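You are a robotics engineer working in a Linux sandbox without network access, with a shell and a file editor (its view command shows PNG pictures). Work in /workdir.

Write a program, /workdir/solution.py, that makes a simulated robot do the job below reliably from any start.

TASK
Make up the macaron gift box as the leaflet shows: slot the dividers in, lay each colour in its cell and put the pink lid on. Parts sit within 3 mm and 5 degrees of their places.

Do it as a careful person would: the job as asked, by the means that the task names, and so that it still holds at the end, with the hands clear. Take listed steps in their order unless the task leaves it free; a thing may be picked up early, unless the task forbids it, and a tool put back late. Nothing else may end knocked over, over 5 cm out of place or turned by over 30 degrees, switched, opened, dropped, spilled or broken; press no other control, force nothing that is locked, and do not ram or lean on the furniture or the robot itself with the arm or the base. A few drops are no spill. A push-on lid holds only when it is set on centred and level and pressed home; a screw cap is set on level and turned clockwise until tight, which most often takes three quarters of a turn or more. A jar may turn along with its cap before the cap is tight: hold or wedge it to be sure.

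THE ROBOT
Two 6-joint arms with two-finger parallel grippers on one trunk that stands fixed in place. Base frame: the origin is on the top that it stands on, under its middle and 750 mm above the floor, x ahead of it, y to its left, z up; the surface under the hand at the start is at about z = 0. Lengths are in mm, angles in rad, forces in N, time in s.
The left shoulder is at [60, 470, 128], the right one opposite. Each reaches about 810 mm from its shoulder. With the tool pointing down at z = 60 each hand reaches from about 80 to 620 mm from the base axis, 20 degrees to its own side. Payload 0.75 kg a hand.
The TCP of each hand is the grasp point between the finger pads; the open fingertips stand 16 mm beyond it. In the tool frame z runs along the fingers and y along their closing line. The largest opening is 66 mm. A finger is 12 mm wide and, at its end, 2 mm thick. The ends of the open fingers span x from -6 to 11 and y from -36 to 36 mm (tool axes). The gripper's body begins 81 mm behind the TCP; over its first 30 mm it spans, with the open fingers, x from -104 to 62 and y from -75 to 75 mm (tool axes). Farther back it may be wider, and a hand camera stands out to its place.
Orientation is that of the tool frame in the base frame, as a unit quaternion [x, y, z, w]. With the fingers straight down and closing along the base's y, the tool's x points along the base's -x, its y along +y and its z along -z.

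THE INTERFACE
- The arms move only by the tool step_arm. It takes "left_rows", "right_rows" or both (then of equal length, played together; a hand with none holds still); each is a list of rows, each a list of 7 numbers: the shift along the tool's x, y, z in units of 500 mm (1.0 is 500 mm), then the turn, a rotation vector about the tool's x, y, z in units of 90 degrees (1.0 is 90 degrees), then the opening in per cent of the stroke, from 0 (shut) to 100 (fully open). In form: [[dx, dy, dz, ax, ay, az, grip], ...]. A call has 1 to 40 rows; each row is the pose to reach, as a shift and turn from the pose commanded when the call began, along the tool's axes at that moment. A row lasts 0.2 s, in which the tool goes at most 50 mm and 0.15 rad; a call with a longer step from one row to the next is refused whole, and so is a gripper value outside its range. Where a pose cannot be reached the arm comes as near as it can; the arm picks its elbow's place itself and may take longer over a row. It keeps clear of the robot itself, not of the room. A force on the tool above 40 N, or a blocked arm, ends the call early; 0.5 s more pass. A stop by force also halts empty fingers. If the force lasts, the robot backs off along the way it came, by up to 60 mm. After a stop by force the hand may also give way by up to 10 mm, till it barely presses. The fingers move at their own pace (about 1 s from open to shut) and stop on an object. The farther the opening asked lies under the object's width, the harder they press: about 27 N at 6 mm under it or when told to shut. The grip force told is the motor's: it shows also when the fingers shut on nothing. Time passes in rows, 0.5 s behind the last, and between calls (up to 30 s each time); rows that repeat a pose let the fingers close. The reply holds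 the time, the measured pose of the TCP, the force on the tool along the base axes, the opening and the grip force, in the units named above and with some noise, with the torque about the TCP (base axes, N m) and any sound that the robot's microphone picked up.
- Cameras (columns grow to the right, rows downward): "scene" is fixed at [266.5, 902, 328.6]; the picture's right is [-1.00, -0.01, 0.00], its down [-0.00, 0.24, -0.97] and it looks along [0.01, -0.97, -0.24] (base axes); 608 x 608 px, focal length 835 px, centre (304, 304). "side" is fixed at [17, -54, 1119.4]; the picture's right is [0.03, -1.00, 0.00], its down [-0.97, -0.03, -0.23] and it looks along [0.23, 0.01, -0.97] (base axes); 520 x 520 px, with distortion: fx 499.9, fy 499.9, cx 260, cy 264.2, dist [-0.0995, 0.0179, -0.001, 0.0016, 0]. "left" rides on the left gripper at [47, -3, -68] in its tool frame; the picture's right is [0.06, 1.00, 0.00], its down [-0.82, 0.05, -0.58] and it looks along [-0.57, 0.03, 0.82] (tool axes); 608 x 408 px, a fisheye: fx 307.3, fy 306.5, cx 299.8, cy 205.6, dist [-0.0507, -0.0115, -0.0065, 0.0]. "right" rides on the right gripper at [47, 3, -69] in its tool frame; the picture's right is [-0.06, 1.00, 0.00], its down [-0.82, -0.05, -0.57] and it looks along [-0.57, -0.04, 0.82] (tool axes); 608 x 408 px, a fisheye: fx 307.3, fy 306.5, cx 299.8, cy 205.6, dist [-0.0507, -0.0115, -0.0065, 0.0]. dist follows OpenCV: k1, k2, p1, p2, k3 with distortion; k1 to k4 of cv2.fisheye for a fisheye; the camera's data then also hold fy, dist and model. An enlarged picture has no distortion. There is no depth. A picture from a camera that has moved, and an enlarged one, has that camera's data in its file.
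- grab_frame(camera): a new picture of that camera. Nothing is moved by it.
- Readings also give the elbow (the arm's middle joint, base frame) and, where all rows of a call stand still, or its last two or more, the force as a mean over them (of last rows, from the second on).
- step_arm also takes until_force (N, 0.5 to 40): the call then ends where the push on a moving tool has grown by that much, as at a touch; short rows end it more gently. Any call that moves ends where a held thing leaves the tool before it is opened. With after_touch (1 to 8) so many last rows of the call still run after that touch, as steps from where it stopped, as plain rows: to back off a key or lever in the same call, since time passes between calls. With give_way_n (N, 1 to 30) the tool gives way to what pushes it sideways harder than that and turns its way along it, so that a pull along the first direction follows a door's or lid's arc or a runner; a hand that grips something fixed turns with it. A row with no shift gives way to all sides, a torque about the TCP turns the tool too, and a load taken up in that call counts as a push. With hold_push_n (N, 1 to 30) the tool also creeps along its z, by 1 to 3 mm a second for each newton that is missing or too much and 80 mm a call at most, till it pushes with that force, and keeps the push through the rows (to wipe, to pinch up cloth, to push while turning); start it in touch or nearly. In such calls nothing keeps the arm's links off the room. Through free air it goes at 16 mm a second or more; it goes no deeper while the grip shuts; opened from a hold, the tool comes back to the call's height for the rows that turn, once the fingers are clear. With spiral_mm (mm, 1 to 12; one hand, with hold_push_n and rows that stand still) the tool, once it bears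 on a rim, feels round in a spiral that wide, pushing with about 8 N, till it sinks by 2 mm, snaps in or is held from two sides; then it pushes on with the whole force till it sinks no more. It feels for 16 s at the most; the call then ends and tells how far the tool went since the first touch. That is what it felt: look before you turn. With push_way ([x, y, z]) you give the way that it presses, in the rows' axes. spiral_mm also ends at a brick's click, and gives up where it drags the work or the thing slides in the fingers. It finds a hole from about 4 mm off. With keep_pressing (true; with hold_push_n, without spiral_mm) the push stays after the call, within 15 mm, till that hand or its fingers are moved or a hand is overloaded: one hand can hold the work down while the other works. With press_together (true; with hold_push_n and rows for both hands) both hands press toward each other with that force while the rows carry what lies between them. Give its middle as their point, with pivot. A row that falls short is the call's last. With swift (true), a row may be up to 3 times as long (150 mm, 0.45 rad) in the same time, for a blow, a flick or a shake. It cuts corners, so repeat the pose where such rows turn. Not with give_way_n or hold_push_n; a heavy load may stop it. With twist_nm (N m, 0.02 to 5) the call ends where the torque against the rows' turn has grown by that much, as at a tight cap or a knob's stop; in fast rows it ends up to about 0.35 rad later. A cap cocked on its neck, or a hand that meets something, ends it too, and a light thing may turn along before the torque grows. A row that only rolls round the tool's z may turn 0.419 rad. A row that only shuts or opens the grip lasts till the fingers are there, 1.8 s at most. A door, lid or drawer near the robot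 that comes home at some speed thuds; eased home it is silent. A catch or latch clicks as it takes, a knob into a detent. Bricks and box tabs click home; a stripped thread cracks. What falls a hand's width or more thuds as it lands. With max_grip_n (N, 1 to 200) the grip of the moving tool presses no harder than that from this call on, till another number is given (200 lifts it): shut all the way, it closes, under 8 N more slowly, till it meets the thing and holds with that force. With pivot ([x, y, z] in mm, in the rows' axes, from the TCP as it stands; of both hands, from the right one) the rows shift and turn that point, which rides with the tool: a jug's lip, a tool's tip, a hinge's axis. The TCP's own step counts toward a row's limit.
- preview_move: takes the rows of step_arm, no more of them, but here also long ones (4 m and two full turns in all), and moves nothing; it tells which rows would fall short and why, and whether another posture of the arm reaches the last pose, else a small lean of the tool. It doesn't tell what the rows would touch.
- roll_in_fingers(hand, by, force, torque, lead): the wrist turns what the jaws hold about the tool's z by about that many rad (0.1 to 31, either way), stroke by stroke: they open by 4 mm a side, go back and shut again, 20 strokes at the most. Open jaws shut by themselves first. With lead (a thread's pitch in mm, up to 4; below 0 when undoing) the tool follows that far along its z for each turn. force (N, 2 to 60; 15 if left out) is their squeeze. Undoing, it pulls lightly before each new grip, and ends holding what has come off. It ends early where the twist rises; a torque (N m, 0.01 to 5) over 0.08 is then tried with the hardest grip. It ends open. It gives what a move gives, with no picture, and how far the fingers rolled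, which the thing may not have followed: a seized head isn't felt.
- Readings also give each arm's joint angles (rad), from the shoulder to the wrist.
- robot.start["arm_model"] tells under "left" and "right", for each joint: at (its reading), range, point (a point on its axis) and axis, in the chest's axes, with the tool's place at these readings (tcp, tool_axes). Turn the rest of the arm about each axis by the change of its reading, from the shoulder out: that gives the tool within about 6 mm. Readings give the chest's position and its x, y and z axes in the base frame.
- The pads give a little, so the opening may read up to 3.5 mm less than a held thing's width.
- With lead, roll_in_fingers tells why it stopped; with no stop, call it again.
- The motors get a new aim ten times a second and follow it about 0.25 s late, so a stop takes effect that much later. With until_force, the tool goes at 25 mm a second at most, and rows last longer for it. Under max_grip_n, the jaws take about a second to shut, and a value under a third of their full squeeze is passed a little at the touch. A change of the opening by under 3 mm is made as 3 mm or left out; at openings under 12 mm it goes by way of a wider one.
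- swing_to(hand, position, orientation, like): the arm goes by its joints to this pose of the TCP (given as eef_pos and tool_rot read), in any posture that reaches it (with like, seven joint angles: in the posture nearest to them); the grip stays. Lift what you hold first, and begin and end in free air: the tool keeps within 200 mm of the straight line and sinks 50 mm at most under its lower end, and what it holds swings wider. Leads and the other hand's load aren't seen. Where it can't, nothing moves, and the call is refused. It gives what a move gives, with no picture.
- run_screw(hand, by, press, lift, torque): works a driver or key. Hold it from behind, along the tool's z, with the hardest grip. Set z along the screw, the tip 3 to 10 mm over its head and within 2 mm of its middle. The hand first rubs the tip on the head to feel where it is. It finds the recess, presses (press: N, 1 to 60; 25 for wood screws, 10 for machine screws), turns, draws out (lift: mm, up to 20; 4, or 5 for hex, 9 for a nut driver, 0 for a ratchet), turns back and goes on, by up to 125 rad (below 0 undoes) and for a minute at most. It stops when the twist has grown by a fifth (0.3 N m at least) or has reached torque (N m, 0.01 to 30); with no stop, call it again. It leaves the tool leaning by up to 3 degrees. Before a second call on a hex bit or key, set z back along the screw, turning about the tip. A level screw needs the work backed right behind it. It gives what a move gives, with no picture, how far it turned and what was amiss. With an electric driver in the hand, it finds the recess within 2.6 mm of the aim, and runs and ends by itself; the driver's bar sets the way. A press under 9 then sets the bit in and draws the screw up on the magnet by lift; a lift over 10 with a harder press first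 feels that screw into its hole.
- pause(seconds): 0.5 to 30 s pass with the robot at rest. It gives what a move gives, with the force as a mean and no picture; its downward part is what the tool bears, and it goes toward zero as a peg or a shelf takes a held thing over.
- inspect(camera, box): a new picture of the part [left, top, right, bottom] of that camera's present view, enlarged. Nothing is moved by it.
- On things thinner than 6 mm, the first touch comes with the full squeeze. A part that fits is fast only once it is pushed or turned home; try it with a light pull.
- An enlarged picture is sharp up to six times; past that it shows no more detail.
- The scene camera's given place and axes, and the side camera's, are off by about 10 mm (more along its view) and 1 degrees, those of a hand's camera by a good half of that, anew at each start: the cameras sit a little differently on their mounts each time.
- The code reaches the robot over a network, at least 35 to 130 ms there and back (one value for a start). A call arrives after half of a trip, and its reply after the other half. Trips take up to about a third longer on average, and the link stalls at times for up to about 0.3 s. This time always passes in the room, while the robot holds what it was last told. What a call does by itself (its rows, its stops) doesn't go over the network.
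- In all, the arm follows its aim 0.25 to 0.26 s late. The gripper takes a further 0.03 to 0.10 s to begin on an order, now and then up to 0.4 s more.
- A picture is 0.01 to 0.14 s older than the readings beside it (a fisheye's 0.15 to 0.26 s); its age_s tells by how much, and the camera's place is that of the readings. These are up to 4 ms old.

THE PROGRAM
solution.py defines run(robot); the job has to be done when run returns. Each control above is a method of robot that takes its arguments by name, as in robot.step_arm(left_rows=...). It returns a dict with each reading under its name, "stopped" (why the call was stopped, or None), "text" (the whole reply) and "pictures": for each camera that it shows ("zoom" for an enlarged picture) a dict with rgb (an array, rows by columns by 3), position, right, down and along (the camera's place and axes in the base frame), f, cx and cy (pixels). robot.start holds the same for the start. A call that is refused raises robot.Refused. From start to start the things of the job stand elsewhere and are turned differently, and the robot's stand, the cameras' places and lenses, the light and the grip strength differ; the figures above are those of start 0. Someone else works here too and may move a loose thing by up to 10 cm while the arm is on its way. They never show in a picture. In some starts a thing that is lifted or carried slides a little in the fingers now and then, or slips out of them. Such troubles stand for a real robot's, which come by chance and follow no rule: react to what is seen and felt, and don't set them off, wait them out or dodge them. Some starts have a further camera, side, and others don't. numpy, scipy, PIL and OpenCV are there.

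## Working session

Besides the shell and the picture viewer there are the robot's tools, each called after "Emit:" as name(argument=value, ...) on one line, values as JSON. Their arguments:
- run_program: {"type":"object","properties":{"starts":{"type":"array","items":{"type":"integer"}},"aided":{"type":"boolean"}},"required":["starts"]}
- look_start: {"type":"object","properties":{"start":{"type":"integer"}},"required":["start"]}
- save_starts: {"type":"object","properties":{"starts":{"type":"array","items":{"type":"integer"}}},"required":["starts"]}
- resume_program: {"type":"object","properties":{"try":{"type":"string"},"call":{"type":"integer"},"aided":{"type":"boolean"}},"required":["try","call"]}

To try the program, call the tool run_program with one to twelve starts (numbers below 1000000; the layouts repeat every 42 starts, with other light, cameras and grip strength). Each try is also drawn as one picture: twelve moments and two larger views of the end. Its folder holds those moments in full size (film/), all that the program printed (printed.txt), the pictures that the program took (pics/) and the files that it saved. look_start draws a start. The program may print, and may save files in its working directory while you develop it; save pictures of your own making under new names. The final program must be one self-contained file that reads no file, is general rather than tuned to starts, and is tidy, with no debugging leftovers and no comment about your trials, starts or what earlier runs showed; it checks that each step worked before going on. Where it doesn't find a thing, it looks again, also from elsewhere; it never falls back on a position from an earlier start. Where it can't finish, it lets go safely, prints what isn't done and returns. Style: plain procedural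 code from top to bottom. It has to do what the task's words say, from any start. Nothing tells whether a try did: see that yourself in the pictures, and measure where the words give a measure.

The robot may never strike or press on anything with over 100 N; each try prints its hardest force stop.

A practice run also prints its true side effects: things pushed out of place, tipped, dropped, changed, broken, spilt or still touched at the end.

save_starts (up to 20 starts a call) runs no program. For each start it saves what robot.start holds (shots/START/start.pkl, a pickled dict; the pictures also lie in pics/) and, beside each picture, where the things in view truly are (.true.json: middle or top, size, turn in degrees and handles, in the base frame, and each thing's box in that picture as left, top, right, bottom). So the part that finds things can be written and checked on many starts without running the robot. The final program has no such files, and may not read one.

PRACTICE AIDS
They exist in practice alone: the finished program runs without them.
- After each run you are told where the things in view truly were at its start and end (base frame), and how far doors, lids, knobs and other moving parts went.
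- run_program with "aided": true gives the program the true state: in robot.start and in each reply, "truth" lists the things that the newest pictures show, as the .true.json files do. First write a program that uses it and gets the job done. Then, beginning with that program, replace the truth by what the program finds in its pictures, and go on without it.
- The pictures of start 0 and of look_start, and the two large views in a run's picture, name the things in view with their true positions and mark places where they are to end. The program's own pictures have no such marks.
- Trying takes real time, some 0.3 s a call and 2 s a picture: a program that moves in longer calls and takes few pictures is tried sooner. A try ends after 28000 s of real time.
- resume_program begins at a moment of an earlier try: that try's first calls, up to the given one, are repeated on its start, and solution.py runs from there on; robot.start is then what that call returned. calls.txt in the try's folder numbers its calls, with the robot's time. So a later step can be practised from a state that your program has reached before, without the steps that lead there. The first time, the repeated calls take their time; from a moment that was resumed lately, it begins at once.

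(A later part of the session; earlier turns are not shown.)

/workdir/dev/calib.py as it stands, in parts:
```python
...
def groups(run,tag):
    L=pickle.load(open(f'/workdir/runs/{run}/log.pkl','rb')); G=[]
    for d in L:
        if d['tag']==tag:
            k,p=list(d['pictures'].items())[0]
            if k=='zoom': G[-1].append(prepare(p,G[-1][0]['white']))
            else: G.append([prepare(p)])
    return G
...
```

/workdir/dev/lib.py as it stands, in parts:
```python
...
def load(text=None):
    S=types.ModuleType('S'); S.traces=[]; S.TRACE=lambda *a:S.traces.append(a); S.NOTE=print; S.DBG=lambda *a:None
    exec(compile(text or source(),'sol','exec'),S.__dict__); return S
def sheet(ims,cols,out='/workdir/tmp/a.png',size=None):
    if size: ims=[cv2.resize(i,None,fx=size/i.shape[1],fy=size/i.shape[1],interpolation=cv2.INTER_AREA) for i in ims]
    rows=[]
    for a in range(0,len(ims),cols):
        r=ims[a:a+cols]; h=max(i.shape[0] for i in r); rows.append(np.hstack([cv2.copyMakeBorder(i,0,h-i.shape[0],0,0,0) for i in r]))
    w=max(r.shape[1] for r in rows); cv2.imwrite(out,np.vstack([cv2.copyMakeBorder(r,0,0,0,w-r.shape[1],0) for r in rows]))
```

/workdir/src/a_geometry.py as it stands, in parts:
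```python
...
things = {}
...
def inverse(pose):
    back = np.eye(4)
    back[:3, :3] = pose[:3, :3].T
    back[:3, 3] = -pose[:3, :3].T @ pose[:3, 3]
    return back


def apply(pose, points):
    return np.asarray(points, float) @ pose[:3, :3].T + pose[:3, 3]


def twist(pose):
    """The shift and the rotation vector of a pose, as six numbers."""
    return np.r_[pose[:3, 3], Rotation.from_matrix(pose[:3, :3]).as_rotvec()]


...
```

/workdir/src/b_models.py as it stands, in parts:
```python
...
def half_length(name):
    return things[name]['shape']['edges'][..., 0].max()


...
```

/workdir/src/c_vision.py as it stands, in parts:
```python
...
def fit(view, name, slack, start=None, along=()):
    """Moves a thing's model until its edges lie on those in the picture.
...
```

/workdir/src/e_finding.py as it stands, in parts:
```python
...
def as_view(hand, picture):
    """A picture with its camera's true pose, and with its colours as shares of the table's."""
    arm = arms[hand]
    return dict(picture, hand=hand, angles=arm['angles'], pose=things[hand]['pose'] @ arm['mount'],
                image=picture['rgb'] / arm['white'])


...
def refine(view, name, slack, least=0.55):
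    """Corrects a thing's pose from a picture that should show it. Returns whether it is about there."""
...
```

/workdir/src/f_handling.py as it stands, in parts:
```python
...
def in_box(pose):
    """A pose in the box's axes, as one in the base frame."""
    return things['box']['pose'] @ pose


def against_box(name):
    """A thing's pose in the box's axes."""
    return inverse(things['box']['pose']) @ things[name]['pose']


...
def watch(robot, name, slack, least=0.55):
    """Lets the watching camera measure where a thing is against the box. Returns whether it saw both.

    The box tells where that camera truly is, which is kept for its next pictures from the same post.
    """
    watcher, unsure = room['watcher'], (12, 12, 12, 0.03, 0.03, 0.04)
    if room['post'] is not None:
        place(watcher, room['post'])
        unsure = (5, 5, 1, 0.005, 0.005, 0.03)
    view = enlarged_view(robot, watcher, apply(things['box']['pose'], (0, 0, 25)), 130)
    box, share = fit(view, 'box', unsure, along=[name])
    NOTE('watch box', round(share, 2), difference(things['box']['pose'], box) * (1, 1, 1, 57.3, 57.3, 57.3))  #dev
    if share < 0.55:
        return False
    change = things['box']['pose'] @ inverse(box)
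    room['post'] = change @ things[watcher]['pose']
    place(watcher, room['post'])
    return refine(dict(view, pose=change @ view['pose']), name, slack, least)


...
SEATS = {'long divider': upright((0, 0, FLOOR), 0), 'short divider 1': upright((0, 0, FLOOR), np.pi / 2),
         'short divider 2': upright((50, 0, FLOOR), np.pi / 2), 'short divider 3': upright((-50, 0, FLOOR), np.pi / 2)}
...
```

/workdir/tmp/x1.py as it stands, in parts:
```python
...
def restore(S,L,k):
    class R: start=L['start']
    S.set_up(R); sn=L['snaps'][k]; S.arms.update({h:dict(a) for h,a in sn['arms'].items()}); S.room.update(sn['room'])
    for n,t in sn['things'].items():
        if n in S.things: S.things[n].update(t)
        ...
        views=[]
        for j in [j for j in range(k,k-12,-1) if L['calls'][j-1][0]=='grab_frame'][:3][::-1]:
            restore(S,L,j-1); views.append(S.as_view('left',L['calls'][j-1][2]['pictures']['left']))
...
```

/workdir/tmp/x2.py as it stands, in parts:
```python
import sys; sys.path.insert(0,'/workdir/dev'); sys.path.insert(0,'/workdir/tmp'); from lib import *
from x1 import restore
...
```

Emit:
run_program(starts=[5,17,36])

```text
start 5: the program ran to its end; ended at 1085 s after 465 calls; force stops 1, the hardest at 43 N; side effects: none; picture: runs/052_start5/film.png
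truly, at the start (base frame, mm): gift box middle [303.0, -23.0, 13.0], turned 87.0 degrees; long divider middle [230.0, -272.0, 20.0], turned -110.0 degrees; short divider middle [139.0, -240.0, 20.0], turned -110.0 degrees; short divider middle [169.0, -251.0, 20.0], turned -110.0 degrees; short divider middle [199.0, -261.0, 20.0], turned -110.0 degrees; red macaron middle [336.0, 300.0, 17.0], turned -64.0 degrees; orange macaron middle [433.0, 267.0, 17.0], turned -27.0 degrees; blue macaron middle [238.0, 333.0, 17.0], turned 10.0 degrees; beige macaron middle [302.0, 202.0, 17.0], turned 47.0 degrees; blue macaron middle [368.0, 234.0, 17.0], turned -53.0 degrees; beige macaron middle [304.0, 365.0, 17.0], turned -16.0 degrees; red macaron middle [401.0, 332.0, 17.0], turned 21.0 degrees; orange macaron middle [270.0, 268.0, 17.0], turned 58.0 degrees; gift box lid middle [396.0, -314.0, 26.0], turned 101.0 degrees; divider rack middle [184.0, -256.0, 8.0], turned -110.0 degrees; square tray middle [336.0, 300.0, 6.0], turned -64.0 degrees
truly, at the end (base frame, mm): gift box middle [269.0, -470.0, 13.0], turned -78.0 degrees; long divider middle [268.0, -469.0, 16.0], turned 102.0 degrees; short divider middle [162.0, -12.0, 12.0], turned -91.0 degrees; short divider middle [279.0, -519.0, 16.0], turned -168.0 degrees; short divider middle [268.0, -470.0, 16.0], turned -168.0 degrees; red macaron middle [336.0, 300.0, 17.0], turned -64.0 degrees; orange macaron middle [433.0, 267.0, 17.0], turned -27.0 degrees; blue macaron middle [238.0, 333.0, 17.0], turned 10.0 degrees; beige macaron middle [302.0, 202.0, 17.0], turned 47.0 degrees; blue macaron middle [368.0, 234.0, 17.0], turned -53.0 degrees; beige macaron middle [304.0, 365.0, 17.0], turned -16.0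 degrees; red macaron middle [401.0, 332.0, 17.0], turned 21.0 degrees; orange macaron middle [270.0, 268.0, 17.0], turned 58.0 degrees; gift box lid middle [396.0, -314.0, 26.0], turned 101.0 degrees; black macaron middle [369.0, 398.0, 17.0], turned -64.0 degrees; square tray middle [336.0, 300.0, 6.0], turned -64.0 degrees
Trouble: the box is no longer where it was.
Trouble: the long divider slipped out of the fingers.
Trouble: the short divider 1 slipped out of the fingers.
Trouble: the short divider 2 slipped out of the fingers.
Trouble: the short divider 3 slipped out of the fingers.
Trouble: the box cannot be brought within reach.
Trouble: the box cannot be brought within reach.
Trouble: the box cannot be brought within reach.
Trouble: the box cannot be brought within reach.
Trouble: the box cannot be brought within reach.
Trouble: the box cannot be brought within reach.
Not done: the short divider 3.

start 17: the program ran to its end; ended at 876 s after 411 calls; force stops 0; side effects: none; picture: runs/052_start17/film.png
truly, at the start (base frame, mm): gift box middle [201.0, 6.0, 13.0], turned -34.0 degrees; long divider middle [225.0, -282.0, 20.0], turned -95.0 degrees; short divider middle [130.0, -273.0, 20.0], turned -95.0 degrees; short divider middle [161.0, -276.0, 20.0], turned -95.0 degrees; short divider middle [193.0, -279.0, 20.0], turned -95.0 degrees; red macaron middle [317.0, 314.0, 17.0], turned -107.0 degrees; orange macaron middle [365.0, 223.0, 17.0], turned -70.0 degrees; blue macaron middle [268.0, 405.0, 17.0], turned -33.0 degrees; beige macaron middle [225.0, 266.0, 17.0], turned 4.0 degrees; blue macaron middle [295.0, 244.0, 17.0], turned -96.0 degrees; beige macaron middle [338.0, 384.0, 17.0], turned -59.0 degrees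; red macaron middle [386.0, 293.0, 17.0], turned -22.0 degrees; orange macaron middle [247.0, 336.0, 17.0], turned 15.0 degrees; gift box lid middle [365.0, -290.0, 26.0], turned 104.0 degrees; black macaron middle [408.0, 363.0, 17.0], turned -107.0 degrees; square tray middle [317.0, 314.0, 6.0], turned -107.0 degrees
truly, at the end (base frame, mm): gift box middle [214.0, 15.0, 13.0], turned 2.0 degrees; long divider middle [215.0, 15.0, 16.0], turned -179.0 degrees; short divider middle [165.0, 14.0, 16.0], turned 92.0 degrees; short divider middle [265.0, 16.0, 16.0], turned -89.0 degrees; short divider middle [215.0, 15.0, 16.0], turned -88.0 degrees; red macaron middle [317.0, 314.0, 17.0], turned -107.0 degrees; orange macaron middle [365.0, 223.0, 17.0], turned -70.0 degrees; blue macaron middle [268.0, 405.0, 17.0], turned -33.0 degrees; beige macaron middle [225.0, 266.0, 17.0], turned 4.0 degrees; blue macaron middle [295.0, 244.0, 17.0], turned -96.0 degrees; beige macaron middle [338.0, 384.0, 17.0], turned -59.0 degrees; red macaron middle [386.0, 293.0, 17.0], turned -22.0 degrees; orange macaron middle [247.0, 336.0, 17.0], turned 15.0 degrees; gift box lid middle [365.0, -290.0, 26.0], turned 104.0 degrees; black macaron middle [408.0, 363.0, 17.0], turned -107.0 degrees; square tray middle [317.0, 314.0, 6.0], turned -107.0 degrees
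Trouble: the long divider slipped out of the fingers.
Trouble: the short divider 1 slipped out of the fingers.
Trouble: the short divider 2 slipped out of the fingers.
Trouble: the short divider 3 slipped out of the fingers.
The gift box is made up.

start 36: the program ran to its end; ended at 1025 s after 471 calls; force stops 0; side effects: none; picture: runs/052_start36/film.png
truly, at the start (base frame, mm): gift box middle [276.0, 19.0, 13.0], turned -67.0 degrees; long divider middle [234.0, -237.0, 20.0], turned -96.0 degrees; short divider middle [139.0, -227.0, 20.0], turned -96.0 degrees; short divider middle [171.0, -230.0, 20.0], turned -96.0 degrees; short divider middle [202.0, -234.0, 20.0], turned -96.0 degrees; red macaron middle [340.0, 316.0, 17.0], turned -110.0 degrees; orange macaron middle [383.0, 222.0, 17.0], turned -73.0 degrees; blue macaron middle [297.0, 410.0, 17.0], turned -36.0 degrees; beige macaron middle [247.0, 273.0, 17.0], turned 1.0 degrees; blue macaron middle [315.0, 248.0, 17.0], turned -99.0 degrees; beige macaron middle [366.0, 385.0, 17.0], turned -62.0 degrees; red macaron middle [409.0, 291.0, 17.0], turned -25.0 degrees; orange macaron middle [272.0, 342.0, 17.0], turned 12.0 degrees; gift box lid middle [419.0, -336.0, 26.0], turned 153.0 degrees; black macaron middle [434.0, 359.0, 17.0], turned -110.0 degrees; square tray middle [340.0, 316.0, 6.0], turned -110.0 degrees
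truly, at the end (base frame, mm): gift box middle [235.0, 22.0, 13.0], turned 2.0 degrees; long divider middle [235.0, 22.0, 16.0], turned 2.0 degrees; short divider middle [185.0, 20.0, 16.0], turned -88.0 degrees; short divider middle [285.0, 24.0, 16.0], turned -88.0 degrees; short divider middle [235.0, 22.0, 16.0], turned -88.0 degrees; red macaron middle [340.0, 316.0, 17.0], turned -110.0 degrees; orange macaron middle [383.0, 222.0, 17.0], turned -73.0 degrees; blue macaron middle [297.0, 410.0, 17.0], turned -36.0 degrees; beige macaron middle [247.0, 273.0, 17.0], turned 1.0 degrees; blue macaron middle [315.0, 248.0, 17.0], turned -99.0 degrees; beige macaron middle [366.0, 385.0, 17.0], turned -62.0 degrees; red macaron middle [409.0, 291.0, 17.0], turned -25.0 degrees; orange macaron middle [272.0, 342.0, 17.0], turned 12.0 degrees; gift box lid middle [419.0, -336.0, 26.0], turned 153.0 degrees; square tray middle [340.0, 316.0, 6.0], turned -110.0 degrees; black macaron middle [434.0, 359.0, 17.0], turned -110.0 degrees
Trouble: the long divider slipped out of the fingers.
Trouble: the short divider 1 slipped out of the fingers.
Trouble: the short divider 2 slipped out of the fingers.
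Trouble: the short divider 3 slipped out of the fingers.
Trouble: the box is not to be seen.
Trouble: the box is not to be seen.
Trouble: the box is not to be seen.
Trouble: the box is not to be seen.
Trouble: the box is not to be seen.
Trouble: the box is not to be seen.
Not done: the short divider 3.
```

```bash
cd /workdir && for s in 5 36; do echo == $s; n=$(grep -n "PRACTICE DROP short divider 3" runs/052_start$s/notes.txt | cut -d: -f1); sed -n "$((n-6)),$((n+45))p" runs/052_start$s/notes.txt | cut -c1-190; done; sed -n 290,395p src/f_handling.py
```

```text
== 5
[309] watch box 0.95 [ 0.02 -0.27  0.44 -0.11  0.03 -0.01]
[309] refine left short divider 2 0.57 [ 0.1   0.01 -0.29  0.03  0.13  0.  ]
[309] left at [0.65 1.56]
[318] refine right short divider 3 0.97 [ 2.91 -0.6   0.04 -0.82 -0.   -0.09]
[321] refine right short divider 3 0.97 [-2.37  0.04 -0.12  0.76  0.04 -0.06]
[325] take short divider 3 1.1 [1.05 0.39 0.52]
[329] PRACTICE DROP short divider 3
[330] cut short right the held thing left the tool 
[330] TROUBLE the short divider 3 slipped out of the fingers 
[338] fallen 1 short divider 3 0.9 [273.39 -12.3    8.52] [0.01 0.77 0.64] 89.0
[344] fallen 3 short divider 3 0.55 [167.53  -9.13  15.59] [0. 0. 1.] 89.0
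[344] plan 2 0.95
[347] refine right short divider 3 0.69 [ 0.21 -1.27  0.11 -1.93 -0.04  0.15]
[349] refine right short divider 3 0.54 [ 0.05 -0.87  0.1  -2.18 -0.05 -0.04]
[353] take short divider 3 1.4 [-0.24 -0.21 -0.22]
[376] MOVED box [ -5.51 -22.52  -0.  ] 0.57
[383] TROUBLE the box cannot be brought within reach 
[386] MOVED box [ 82.5  -61.6   -0.25] 0.56
[393] TROUBLE the box cannot be brought within reach 
[395] cut short right stopped in row 14 (right hand): the force on the tool passed its limit at 43 N (the readings are from after the stop); the commanded pose is now the measured one 
[414] MOVED box [  0.05 -61.87   0.81] 0.52
[421] TROUBLE the box cannot be brought within reach 
[424] MOVED box [ 23.53 -43.58   0.87] 0.97
[431] TROUBLE the box cannot be brought within reach 
[441] TROUBLE the box cannot be brought within reach 
[451] TROUBLE the box cannot be brought within reach 
[461] cpu 269
== 36
[284] refine right short divider 3 0.97 [ 0.39 -0.39  0.03 -0.91  0.    0.  ]
[287] refine right short divider 3 0.91 [-0.08 -0.1   0.    0.07  0.01 -0.01]
[291] take short divider 3 0.9 [ 0.87 -0.42  1.38]
[297] refine right box 0.97 [ 0.07  0.42 -0.54 -0.13 -0.    0.05]
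[298] watch box 0.98 [ 0.5   0.49 -0.76  0.4  -0.23  0.11]
[298] refine left short divider 3 0.99 [ 0.66  0.04 -0.29 -0.02 -0.39 -0.01]
[298] PRACTICE DROP short divider 3
[299] cut short right the held thing left the tool 
[299] TROUBLE the short divider 3 slipped out of the fingers 
[308] fallen 1 short divider 3 0.88 [174.77  18.42  12.51] [-0.   -0.72  0.7 ] 92.0
[314] fallen 3 short divider 3 0.89 [173.28  19.7   15.57] [0.06 0.02 1.  ] 93.0
[314] plan 2 0.95
[316] refine left short divider 3 0.87 [-0.59  0.31  0.23  2.14 -0.04 -1.04]
[318] refine left short divider 3 0.85 [ 0.99  0.71  0.41  2.65 -0.07  0.14]
[323] take short divider 3 0.9 [-0.59 -0.01 -0.57]
[348] TROUBLE the box is not to be seen 
[370] TROUBLE the box is not to be seen 
[392] TROUBLE the box is not to be seen 
[414] TROUBLE the box is not to be seen 
[436] TROUBLE the box is not to be seen 
[458] TROUBLE the box is not to be seen 
[467] cpu 285
    """How high a divider's two lower corners are over the box's floor."""
    return apply(against_box(name), [(-half_length(name), 0, 0), (half_length(name), 0, 0)])[:, 2] - FLOOR


def see_divider(robot, name):
    look(robot, 'right', 'rack')
    return refine(take_view(robot, 'right'), name, (3, 0.7, 0.5, 0.02, 0.005, 0.01))


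def fetch_divider(robot, name, work):
    options = [[raised(things[name]['pose'] @ turn @ DIVIDER_GRIP, 55), work] for turn in HALF_TURNS]
    place(name, things[name]['pose'] @ HALF_TURNS[easiest('right', options)])
    take(robot, 'right', name, DIVIDER_GRIP, lambda: see_divider(robot, name), 20, 200, (0.35, 4))
    rise(robot, 'right', 50, 8)


def edge_grips(name):
    """Grips across a divider's two long edges, each far enough from its middle to leave room for the other hand."""
    return [turn @ frame((side * along, 0, DIVIDER_HEIGHT / 2), (-np.pi / 2, 0, 0)) @ pointing((0, 0, -4), heading)
            for along in np.arange(26, half_length(name) - 5, 8) for side in (-1, 1)
            for heading in (0, np.pi) for turn in HALF_TURNS]


def plan_divider_grip(name, hands):
    """The first of some hands that reaches a fallen divider, its grip with most room, and the fingers' opening."""
    pose, overturned = things[name]['pose'], frame((0, 0, DIVIDER_HEIGHT), (np.pi, 0, 0))
    grips = [(way_up @ turn @ DIVIDER_GRIP, 12) for way_up in (frame(), overturned) for turn in HALF_TURNS]
    grips += [(grip, 31) for grip in edge_grips(name)]
    grips = [(grip, opening) for grip, opening in grips if (pose @ grip)[2, 2] < -0.6]
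    options = [[drawn_back(pose @ grip, 55), pose @ grip] for grip, _ in grips]
    costs = [10 * max(0, 2.5 - finger_space(name, drawn_back(pose @ grip, 6), opening)) + abs(grip[0, 3]) / 20
             for grip, opening in grips]
    NOTE('plan', len(costs), min(costs, default=None))  #dev
    for hand in hands:
        if any(reachable(hand, option) for option in options):
            return (hand, *grips[easiest(hand, options, costs)])
    raise RuntimeError(f'the {name} lies where it cannot be taken')


def pick_up_divider(robot, name):
    """Finds a fallen divider and takes it: by its faces if it stands, else lightly by its edges.

    One that stands upside down is laid flat first.
    """
    hands = sorted(HANDS, key=lambda hand: np.linalg.norm(middle_of(name) - shoulder(hand)))
    find(robot, hands[0], name)
    require(study(robot, hands[0], name), f'the {name} is not to be seen')
    hand, grip, opening = plan_divider_grip(name, hands)
    park(robot, other_hand(hand))
    by_faces, upside_down = opening < DIVIDER_HEIGHT, grip[2, 2] > 0.5
    spaces = free_room(robot, hand) if upside_down else None

    def sight():
        return refine(take_view(robot, hand), name, (3, 3, 1.5, 0.03, 0.01, 0.03), 0.4)

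    if by_faces and not upside_down:
        place(name, things[name]['pose'] @ grip @ inverse(DIVIDER_GRIP))
        grip = DIVIDER_GRIP
    if by_faces:
        take(robot, hand, name, grip, sight, opening, 200, (0.35, 4))
    else:
        target = approach(robot, hand, name, grip, sight, opening)
        settle(robot, hand, drawn_back(target, 9), pace=8)
        move(robot, hand, target, 3, touching=True)
        move(robot, hand, things[hand]['pose'], touching=True)
        grasp(robot, hand, name, grip, 8, (19, 26))
    move(robot, hand, drawn_back(things[hand]['pose'], 20), 5, touching=True)
    rise(robot, hand, 75, 10)
    if upside_down:
        lay_flat(robot, name, spaces, 0.55)


def hand_over(robot, name):
    """Tilts a divider that is held by its edges toward the other hand, which takes it by its faces."""
    giver, thing = things[name]['on'], things[name]
    taker = other_hand(giver)

    def sight(hand=taker, slack=(2, 3, 0.3, 0.02, 0.002, 0.02), least=0.4):
        return refine(take_view(robot, hand), name, slack, least)

    require(sight(giver, (3, 3, 3, 0.08, 0.08, 0.03), 0.3), f'the {name} is not to be seen in the fingers')
    within = inverse(thing['pose']) @ things[giver]['pose']
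    if within[0, 3] < 0:
        place(name, thing['pose'] @ HALF_TURNS[1])
    lean = np.sign(within[0, 3] * within[1, 3]) * np.pi / 4
    poses = [upright((300, y, 95), heading + turn) @ frame(turn=(lean, 0, 0))
             for y in (-130, -60, 0) for heading in (0.2, 0, -0.2) for turn in (0, np.pi)]
    poses = [pose for pose in poses if pose[1, 2] * shoulder(taker)[1] > 0 and reachable(giver, [tool_for(name, pose)])]
    options = [[drawn_back(pose @ DIVIDER_GRIP, 55), pose @ DIVIDER_GRIP] for pose in poses]
    pose = poses[easiest(taker, options, [pose[1, 3] / 40 for pose in poses])]
    park(robot, taker)
    require(travel(robot, giver, tool_for(name, pose), 85, 20), f'the {giver} hand does not reach the other')
    travel(robot, taker, thing['pose'] @ frame((0, 60 * np.sign(lean), 0)) @ drawn_back(DIVIDER_GRIP, 100))
    require(sight(taker, (8, 8, 8, 0.06, 0.06, 0.06), 0.55), f'the {name} is not to be seen')
    take(robot, taker, name, DIVIDER_GRIP, sight, 14, 200, (0.35, 4))
    arms[giver]['load'] = None
    thing['taken_at'] = raised(in_box(SEATS[name]), RIM - FLOOR) @ DIVIDER_GRIP
    set_fingers(robot, giver, 36)
    lift_off(robot, giver)
    park(robot, giver)


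def line_up_divider(robot, name, seat):
    """Holds a divider just over its slot, and measures it there from above and from the side."""
    hand, ready = things[name]['on'], pitched(name, seat, 2.3, 7, 13)
    for _ in range(3):
```

View /workdir/runs/052_start5/film.png

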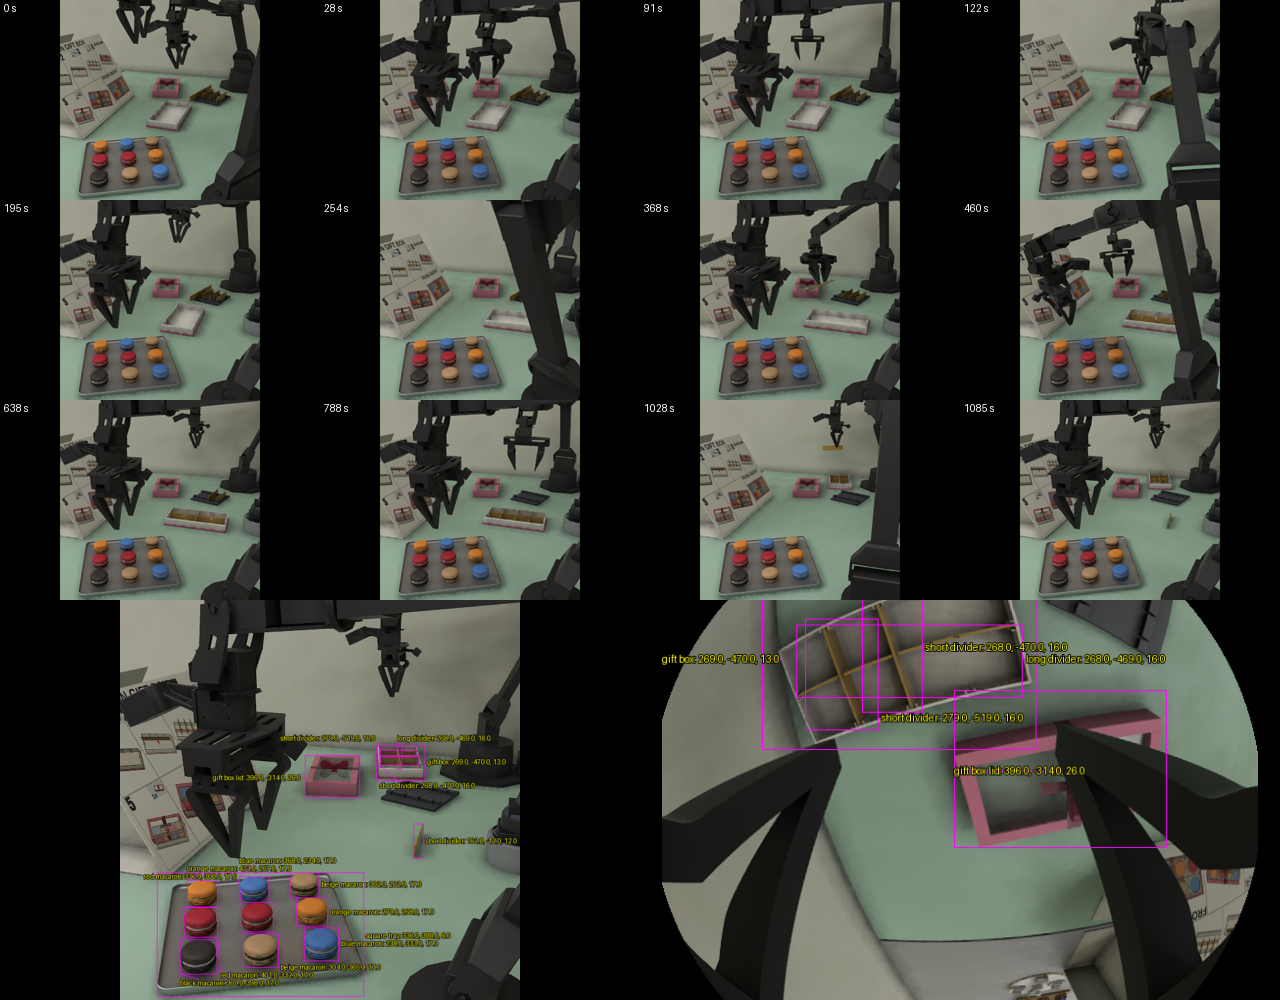

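```bash
cd /workdir && cat > tmp/x3.py <<'E'
import sys; sys.path.insert(0,'/workdir/dev'); from lib import *
ims=[]
for arg in sys.argv[2:]:
    run,a,b=arg.split(':'); L=pickle.load(open(f'/workdir/runs/{run}/log.pkl','rb'))
    for i in range(int(a),int(b)+1):
        n,k,r,_=L['calls'][i-1]
        if n in('grab_frame','inspect'):
            im=list(r['pictures'].values())[0]['rgb'][...,::-1].copy(); cv2.putText(im,f'{run[-7:]} {i} {k["camera"]}',(4,26),0,.8,(0,255,255),2); ims.append(im)
cols=int(sys.argv[1]); print(len(ims)); sheet(ims,cols,size=1500//cols)
E
python3 tmp/x3.py 3 052_start5:335:360 052_start36:305:330
```

```text
16
```

View /workdir/tmp/a.png

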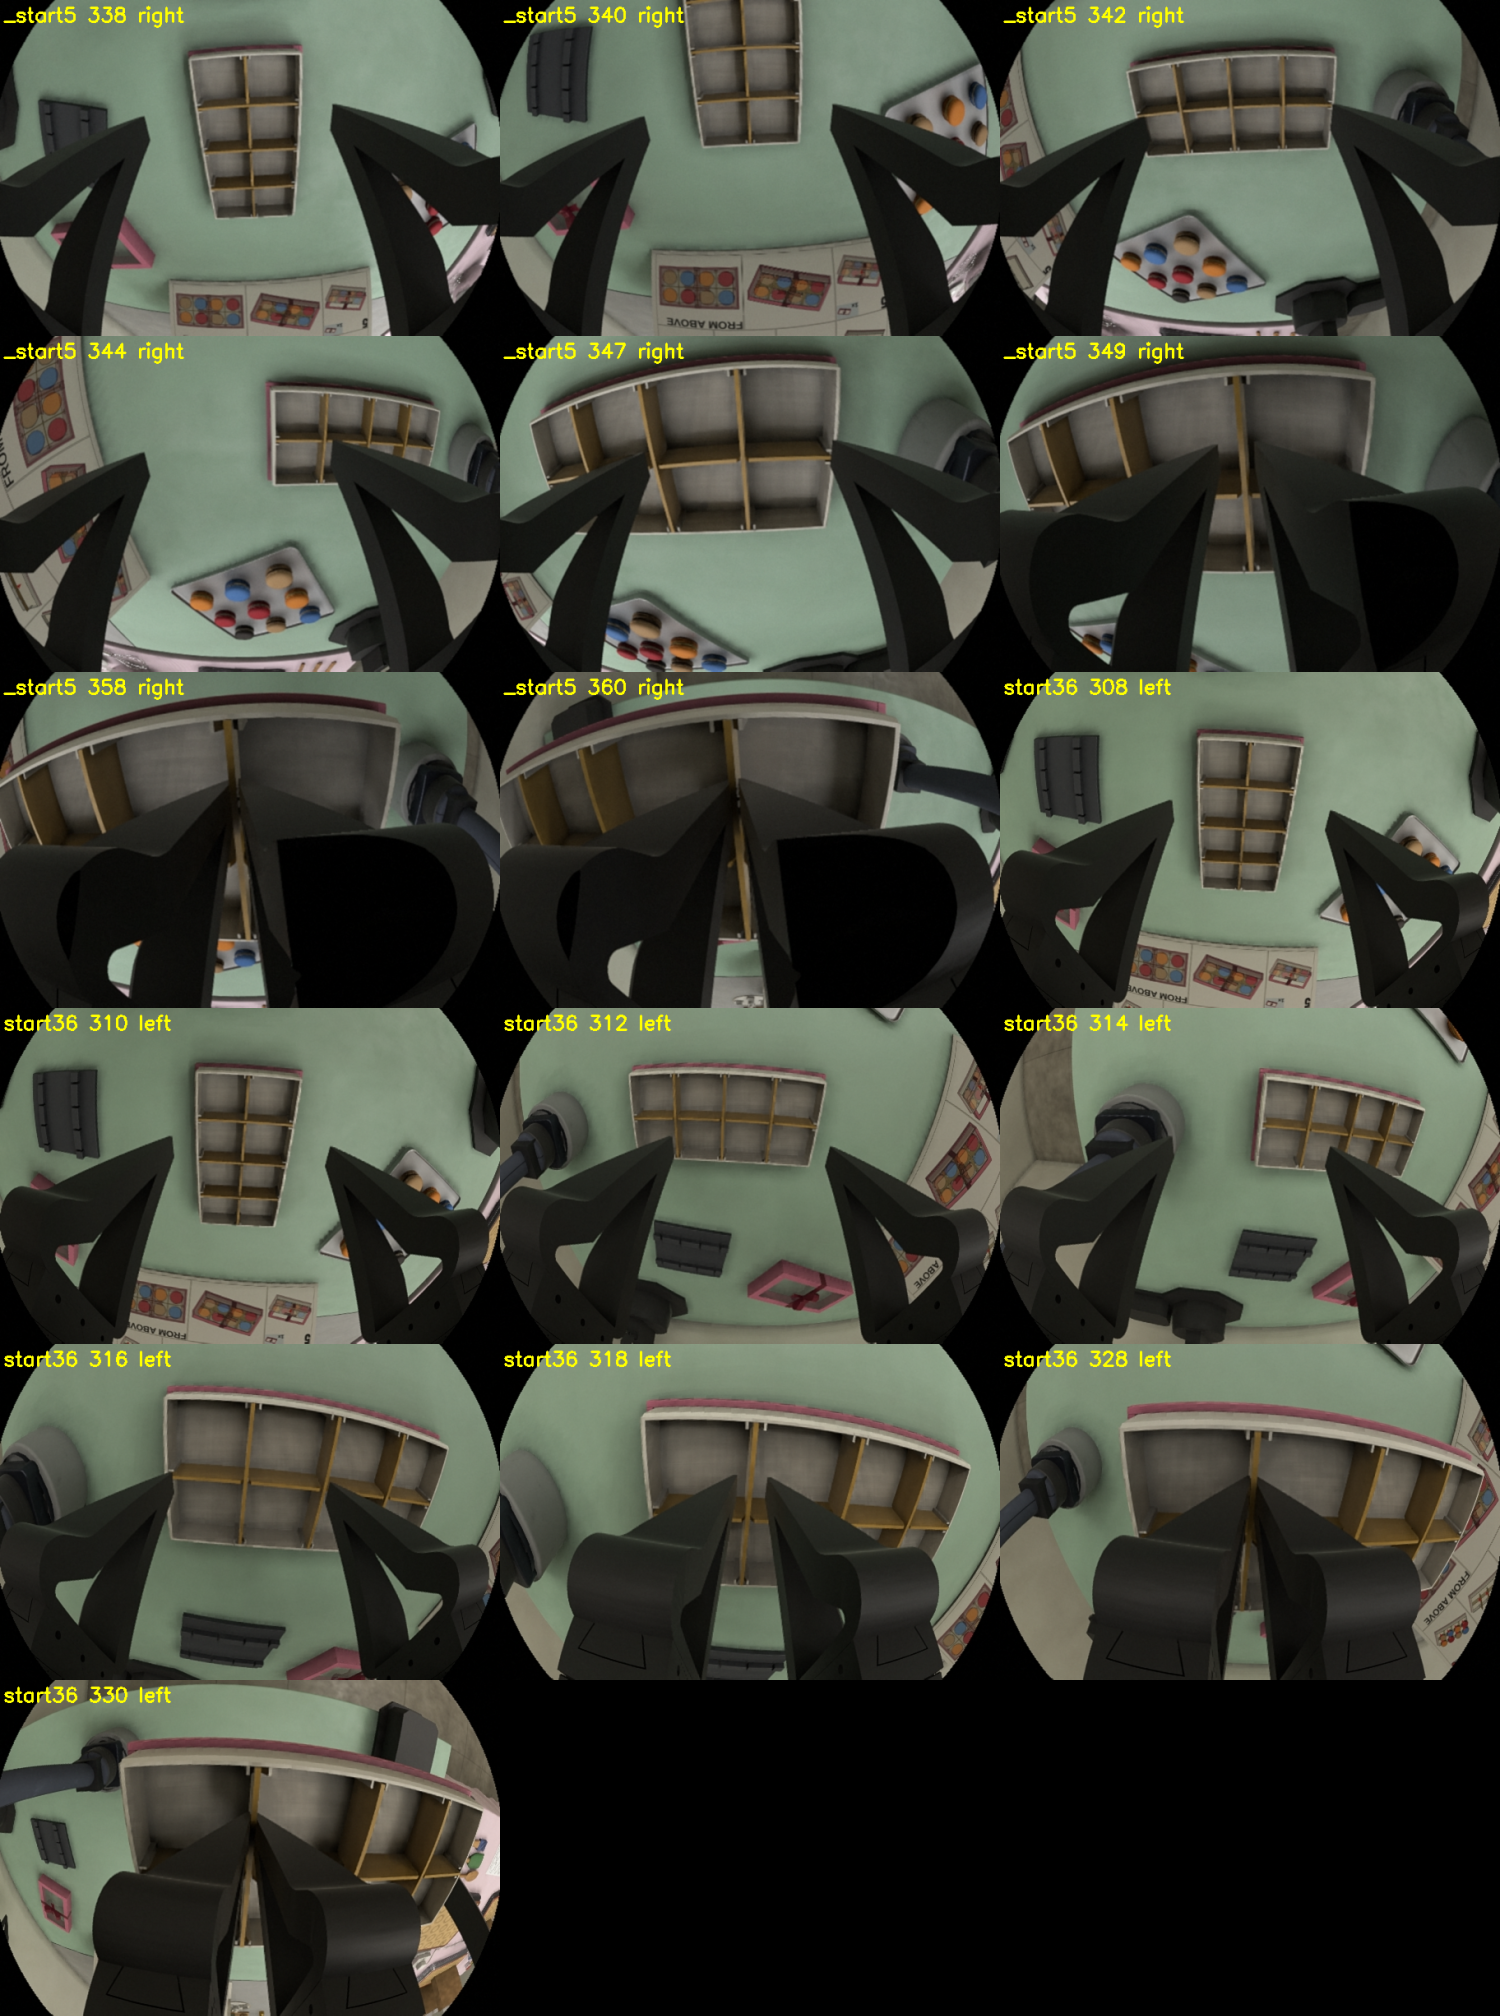

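```bash
cd /workdir && sed -n 392,480p src/f_handling.py; grep -n -A22 "def box_shape" src/b_models.py; grep -n -A14 "def divider_shape" src/b_models.py
```

```text
def line_up_divider(robot, name, seat):
    """Holds a divider just over its slot, and measures it there from above and from the side."""
    hand, ready = things[name]['on'], pitched(name, seat, 2.3, 7, 13)
    for _ in range(3):
        move(robot, hand, tool_for(name, in_box(ready)), 15)
        square_up(hand, name, DIVIDER_GRIP)
        require(refine(take_view(robot, hand), 'box', (3, 3, 1, 0.005, 0.005, 0.02)), 'the box has moved')
        require(watch(robot, name, (5, 0.3, 5, 0.005, 0.08, 0.003)), f'the {name} is not to be seen in the fingers')
        if np.abs(twist(inverse(ready) @ against_box(name)) * (1, 1, 1, 50, 100, 100)).max() < 3:
            return True
    return False


def feed_divider(robot, name, seat):
    """Dips a divider's near end between its ribs and keeps it against the wall while the far end follows.

    The box slides along a little. It is drawn away from its middle, so that it doesn't turn.
    """
    loose, inside = (4, 0.7, 5, 0.01, 0.08, 0.01), RIM - FLOOR - 2.5
    carry(robot, name, in_box(pitched(name, seat, 2.3, -6, 13)))
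    if end_heights(name)[0] > inside:
        return False
    outward = apply(seat, (-half_length(name), 0, -FLOOR)) / half_length(name)
    for _ in range(2):
        for draw, slope in ((1.5, 12), (5, 1)):
            carry(robot, name, in_box(frame(draw * outward) @ pitched(name, seat, -0.5, -6, slope)), 1.5)
        view = take_view(robot, things[name]['on'])
        if not (refine(view, 'box', (4, 4, 1, 0.005, 0.005, 0.02)) and watch(robot, name, loose)):
            return False
        NOTE('fed', end_heights(name))  #dev
        if end_heights(name).max() < inside:
            break
    else:
        return False
    for depth in (1.5, 4):
        carry(robot, name, raised(in_box(seat), -depth))
        watch(robot, name, loose, 0.25)
        if end_heights(name).max() < 2.3:
            return True
    return False


def slot_in(robot, anew, name):
    for _ in range(2):
        if things[name]['on'] is None:
            pick_up_divider(robot, name)
    require(things[name]['on'], f'the {name} is upside down')
    if things[name]['on'] in HANDS and things[name]['width'] > 10:
        hand_over(robot, name)
    hand = 'left' if things[name]['on'] == 'left' else 'right'
    if anew:
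        find(robot, hand, 'box')
    bring_box_within_reach(robot)
    if anew and things[name]['on'] == 'rack':
        find(robot, 'right', 'rack', UNSURE)
    seats = [SEATS[name] @ turn for turn in HALF_TURNS]
    ways = [[pitched(name, seat, 48.5 - half_length(name), 45, 13), pitched(name, seat, 2.3, 20, 13)] for seat in seats]
    choice = easiest(hand, [[in_box(pose) @ DIVIDER_GRIP for pose in way] for way in ways])
    seat, (over, near) = seats[choice], ways[choice]
    post_watcher(robot, hand, in_box(near) @ DIVIDER_GRIP)
    if things[name]['on'] == 'rack':
        fetch_divider(robot, name, in_box(over) @ DIVIDER_GRIP)
    bring_over_box(robot, name, over, 70)
    for _ in range(4):
        if line_up_divider(robot, name, seat) and feed_divider(robot, name, seat):
            break
        NOTE('again', end_heights(name))  #dev
        rise(robot, hand, 55, 8)
    else:
        raise RuntimeError(f'the {name} did not go in')
    let_go(robot, name, 14)
    require(watch(robot, name, (2, 0.5, 4, 0.01, 0.04, 0.005), 0.25), f'the {name} is not to be seen in its slot')
    NOTE('left at', end_heights(name))  #dev
    require(end_heights(name).max() < 2.5, f'the {name} stands too high')
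    place(name, in_box(seat))
    things[name]['on'] = 'box'
    look(robot, hand, 'box')


def check_dividers(robot, anew):
    """Makes sure that the dividers are still in their slots after the fingers have worked between them."""
    find(robot, 'left', 'box')
    missing = list(SEATS)
    for turn, aside in ((0, 0), (0, 50), (np.pi / 2, 0)):
        hover(robot, 'left', 'box', turn, aside)
        view = take_view(robot, 'left')
        refine(view, 'box', (4, 4, 2, 0.005, 0.005, 0.02))
        NOTE('dividers', [round(fit(view, name, (1, 1, 2, 0.01, 0.02, 0.01))[1], 2) for name in SEATS])  #dev
        missing = [name for name in missing if fit(view, name, (1, 1, 2, 0.01, 0.02, 0.01))[1] < 0.3]
39:def box_shape():
40-    solids = [block((-101, 101), (-51, 51), (0, FLOOR), CARD, False)]
41-    for side in (-1, 1):
42-        for axis, across, along in ((0, 52, 102), (1, 102, 52)):
43-            wall = [(across - 3, 0), (across, 0), (across, RIM - 2.5), (across - 1.5, RIM), (across - 3, RIM)]
44-            solids.append(prism(np.multiply(wall, (side, 1)), axis, (1.5 - along, along - 1.5), CARD))
45-        solids.append(block((-105.7, 105.7), (side * 52, side * 55.7), (0, PLINTH), WINE))
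46-        solids.append(block((side * 102, side * 105.7), (-52, 52), (0, PLINTH), WINE))
47-    return shape_of(solids)
48-
49-
50-def rack_shape():
51-    rails = [block((side * 30, side * 42), (-62, 62), (7.2, 16), SLATE) for side in (-1, 1)]
52-    return shape_of([block((-65, 65), (-62, 62), (0, 7.2), SLATE)] + rails)
53-
54-
55-def divider_shape(half, slots, slots_up):
56-    """A strip with slots that open toward one of its long edges."""
57-    closed, bottom, neck, mouth = (0, 11.25, 20, 23) if slots_up else (23, 11.75, 3, 0)
58-    solids = [block((slot - 1.4, slot + 1.4), (-1, 1), (closed, bottom), GOLD) for slot in slots]
59-    bounds = [-half] + slots + [half]
60-    for start, end in zip(bounds, bounds[1:]):
61-        section = []
55:def divider_shape(half, slots, slots_up):
56-    """A strip with slots that open toward one of its long edges."""
57-    closed, bottom, neck, mouth = (0, 11.25, 20, 23) if slots_up else (23, 11.75, 3, 0)
58-    solids = [block((slot - 1.4, slot + 1.4), (-1, 1), (closed, bottom), GOLD) for slot in slots]
59-    bounds = [-half] + slots + [half]
60-    for start, end in zip(bounds, bounds[1:]):
61-        section = []
62-        for bound, inward in ((start, 1), (end, -1)):
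63-            inset = inward if bound in slots else 0
64-            section += [(bound + 1.4 * inset, closed), (bound + 1.4 * inset, neck), (bound + 3.2 * inset, mouth)]
65-        solids.append(prism(section, 1, (-1, 1), GOLD))
66-    return shape_of(solids)
67-
68-
69-def macaron_shape(colour):
```

```bash
cd /workdir && cat > tmp/x4.py <<'E'
import sys; sys.path.insert(0,'/workdir/dev'); sys.path.insert(0,'/workdir/tmp'); from lib import *
from x1 import restore
import re,os
S=load(); S.NOTE=lambda *a:None
for d in sorted(glob.glob('/workdir/runs/05[2]_*')+glob.glob('/workdir/runs/03[6-9]_*')+glob.glob('/workdir/runs/04[0-8]_*')):
    if not os.path.exists(d+'/notes.txt'): continue
    ev=[(int(m[1]),m[2]) for m in re.finditer(r'\[(\d+)\] fallen 3 (\w+ divider ?\d?) \d\.',open(d+'/notes.txt').read())]
    if not ev: continue
    L=pickle.load(open(d+'/log.pkl','rb'))
    for k,name in ev:
        name=name.strip(); restore(S,L,k); rel=S.against_box(name); mid=S.apply(rel,(0,0,11.5))
        if np.abs(mid[:2]/(130,80)).max()>1: continue
        res=[]
        for j in [j for j in range(k,k-12,-1) if L['calls'][j-1][0]=='grab_frame'][:3][::-1]:
            restore(S,L,j-1); h=L['calls'][j-1][1]['camera']; v=S.as_view(h,L['calls'][j-1][2]['pictures'][h])
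            if not S.refine(v,'box',(4,4,2,.005,.005,.02)): continue
            seat=S.in_box(S.SEATS[name]); pose,share=S.fit(v,name,(1,1,5,.01,.04,.02),seat); H=S.half_length(name)
            e=S.apply(S.inverse(seat)@pose,[(-H,0,11),(H,0,11)])-(0,0,11)
            res.append('%.2f y%s z%s'%(share,e[:,1].round(1),e[:,2].round(1)))
        print(d[-12:],k,name,mid.round(),rel[2,2].round(2),' | '.join(res),flush=True)
E
timeout 550 python3 tmp/x4.py
```

```text
/052_start36 157 short divider 1 [ 1. -1. 28.] 0.99 0.81 y[-3.   2.1] z[14.9  6.4] | 0.90 y[ 2.4 -0.4] z[8.6 5.7] | 0.94 y[-3.4  1.8] z[10.9  5.9]
/052_start36 314 short divider 3 [-49.   1.  17.] 1.0 0.79 y[0.  0.1] z[1.  0.8] | 0.85 y[-0.   0.1] z[0.4 1. ] | 0.89 y[-0.2  0.3] z[0.1 0.5]
s/052_start5 344 short divider 3 [-50.   0.  15.] 1.0 0.00 y[0. 0.] z[0. 0.] | 0.67 y[-0.   0.9] z[1.  1.4] | 0.52 y[-0.  0.] z[-0.4 -0.2]
```

```bash
cd /workdir && cat > tmp/x5.py <<'E'
import sys; sys.path.insert(0,'/workdir/dev'); sys.path.insert(0,'/workdir/tmp'); from lib import *
from x1 import restore
S=load(); S.NOTE=lambda *a:None
for d,k,js in (('052_start5',353,(358,360)),('052_start36',323,(328,330))):
    L=pickle.load(open(f'/workdir/runs/{d}/log.pkl','rb'))
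    for j in js:
        h=L['calls'][j-1][1]['camera']; restore(S,L,k); start,box=S.things[h]['pose'],S.things['box']['pose']
        restore(S,L,j-1); v=S.as_view(h,L['calls'][j-1][2]['pictures'][h]); hang=S.things[h]['pose']@S.inverse(start)@box
        for sl in (S.ASKEW,(5,5,5,.1,.1,.05),(4,4,2,.005,.005,.02)):
            p,s=S.fit(v,'box',sl,hang); print(d,j,round(s,2),S.twist(S.inverse(hang)@p),p[2,3].round(), 'stayed',round(S.fit(v,'box',(4,4,2,.005,.005,.02),box)[1],2))
E
python3 tmp/x5.py; grep -c "again" runs/04[2-9]*/notes.txt runs/05*/notes.txt | grep -v ":0"; grep -l "too high" runs/*/printed.txt | tail
```

```text
052_start5 358 0.87 [ 1.12  0.63  1.15  0.   -0.01  0.  ] 153.0 stayed 0
052_start5 358 0.88 [ 1.02  0.64  1.16  0.   -0.01  0.  ] 153.0 stayed 0
052_start5 358 0.87 [ 1.17  0.64  0.82  0.   -0.    0.  ] 153.0 stayed 0
052_start5 360 0.89 [ 0.82  0.58  1.05 -0.   -0.02  0.  ] 266.0 stayed 0
052_start5 360 0.88 [ 0.79  0.6   0.68 -0.   -0.01  0.  ] 266.0 stayed 0
052_start5 360 0.89 [ 0.9   0.61  0.19 -0.   -0.    0.  ] 265.0 stayed 0
052_start36 328 0.96 [ 1.44  0.73  2.05  0.01 -0.02  0.01] 154.0 stayed 0.29
052_start36 328 0.96 [ 1.43  0.72  2.04  0.01 -0.02  0.01] 154.0 stayed 0.29
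052_start36 328 0.93 [ 1.96  0.79  2.77  0.01 -0.01  0.01] 154.0 stayed 0.29
052_start36 330 0.89 [ 1.56  0.79  1.75  0.01 -0.02  0.01] 266.0 stayed 0
052_start36 330 0.9 [ 1.56  0.79  1.75  0.01 -0.02  0.01] 266.0 stayed 0
052_start36 330 0.88 [ 2.04  0.84  2.41  0.01 -0.01  0.01] 266.0 stayed 0
runs/048_start133/notes.txt:1
```

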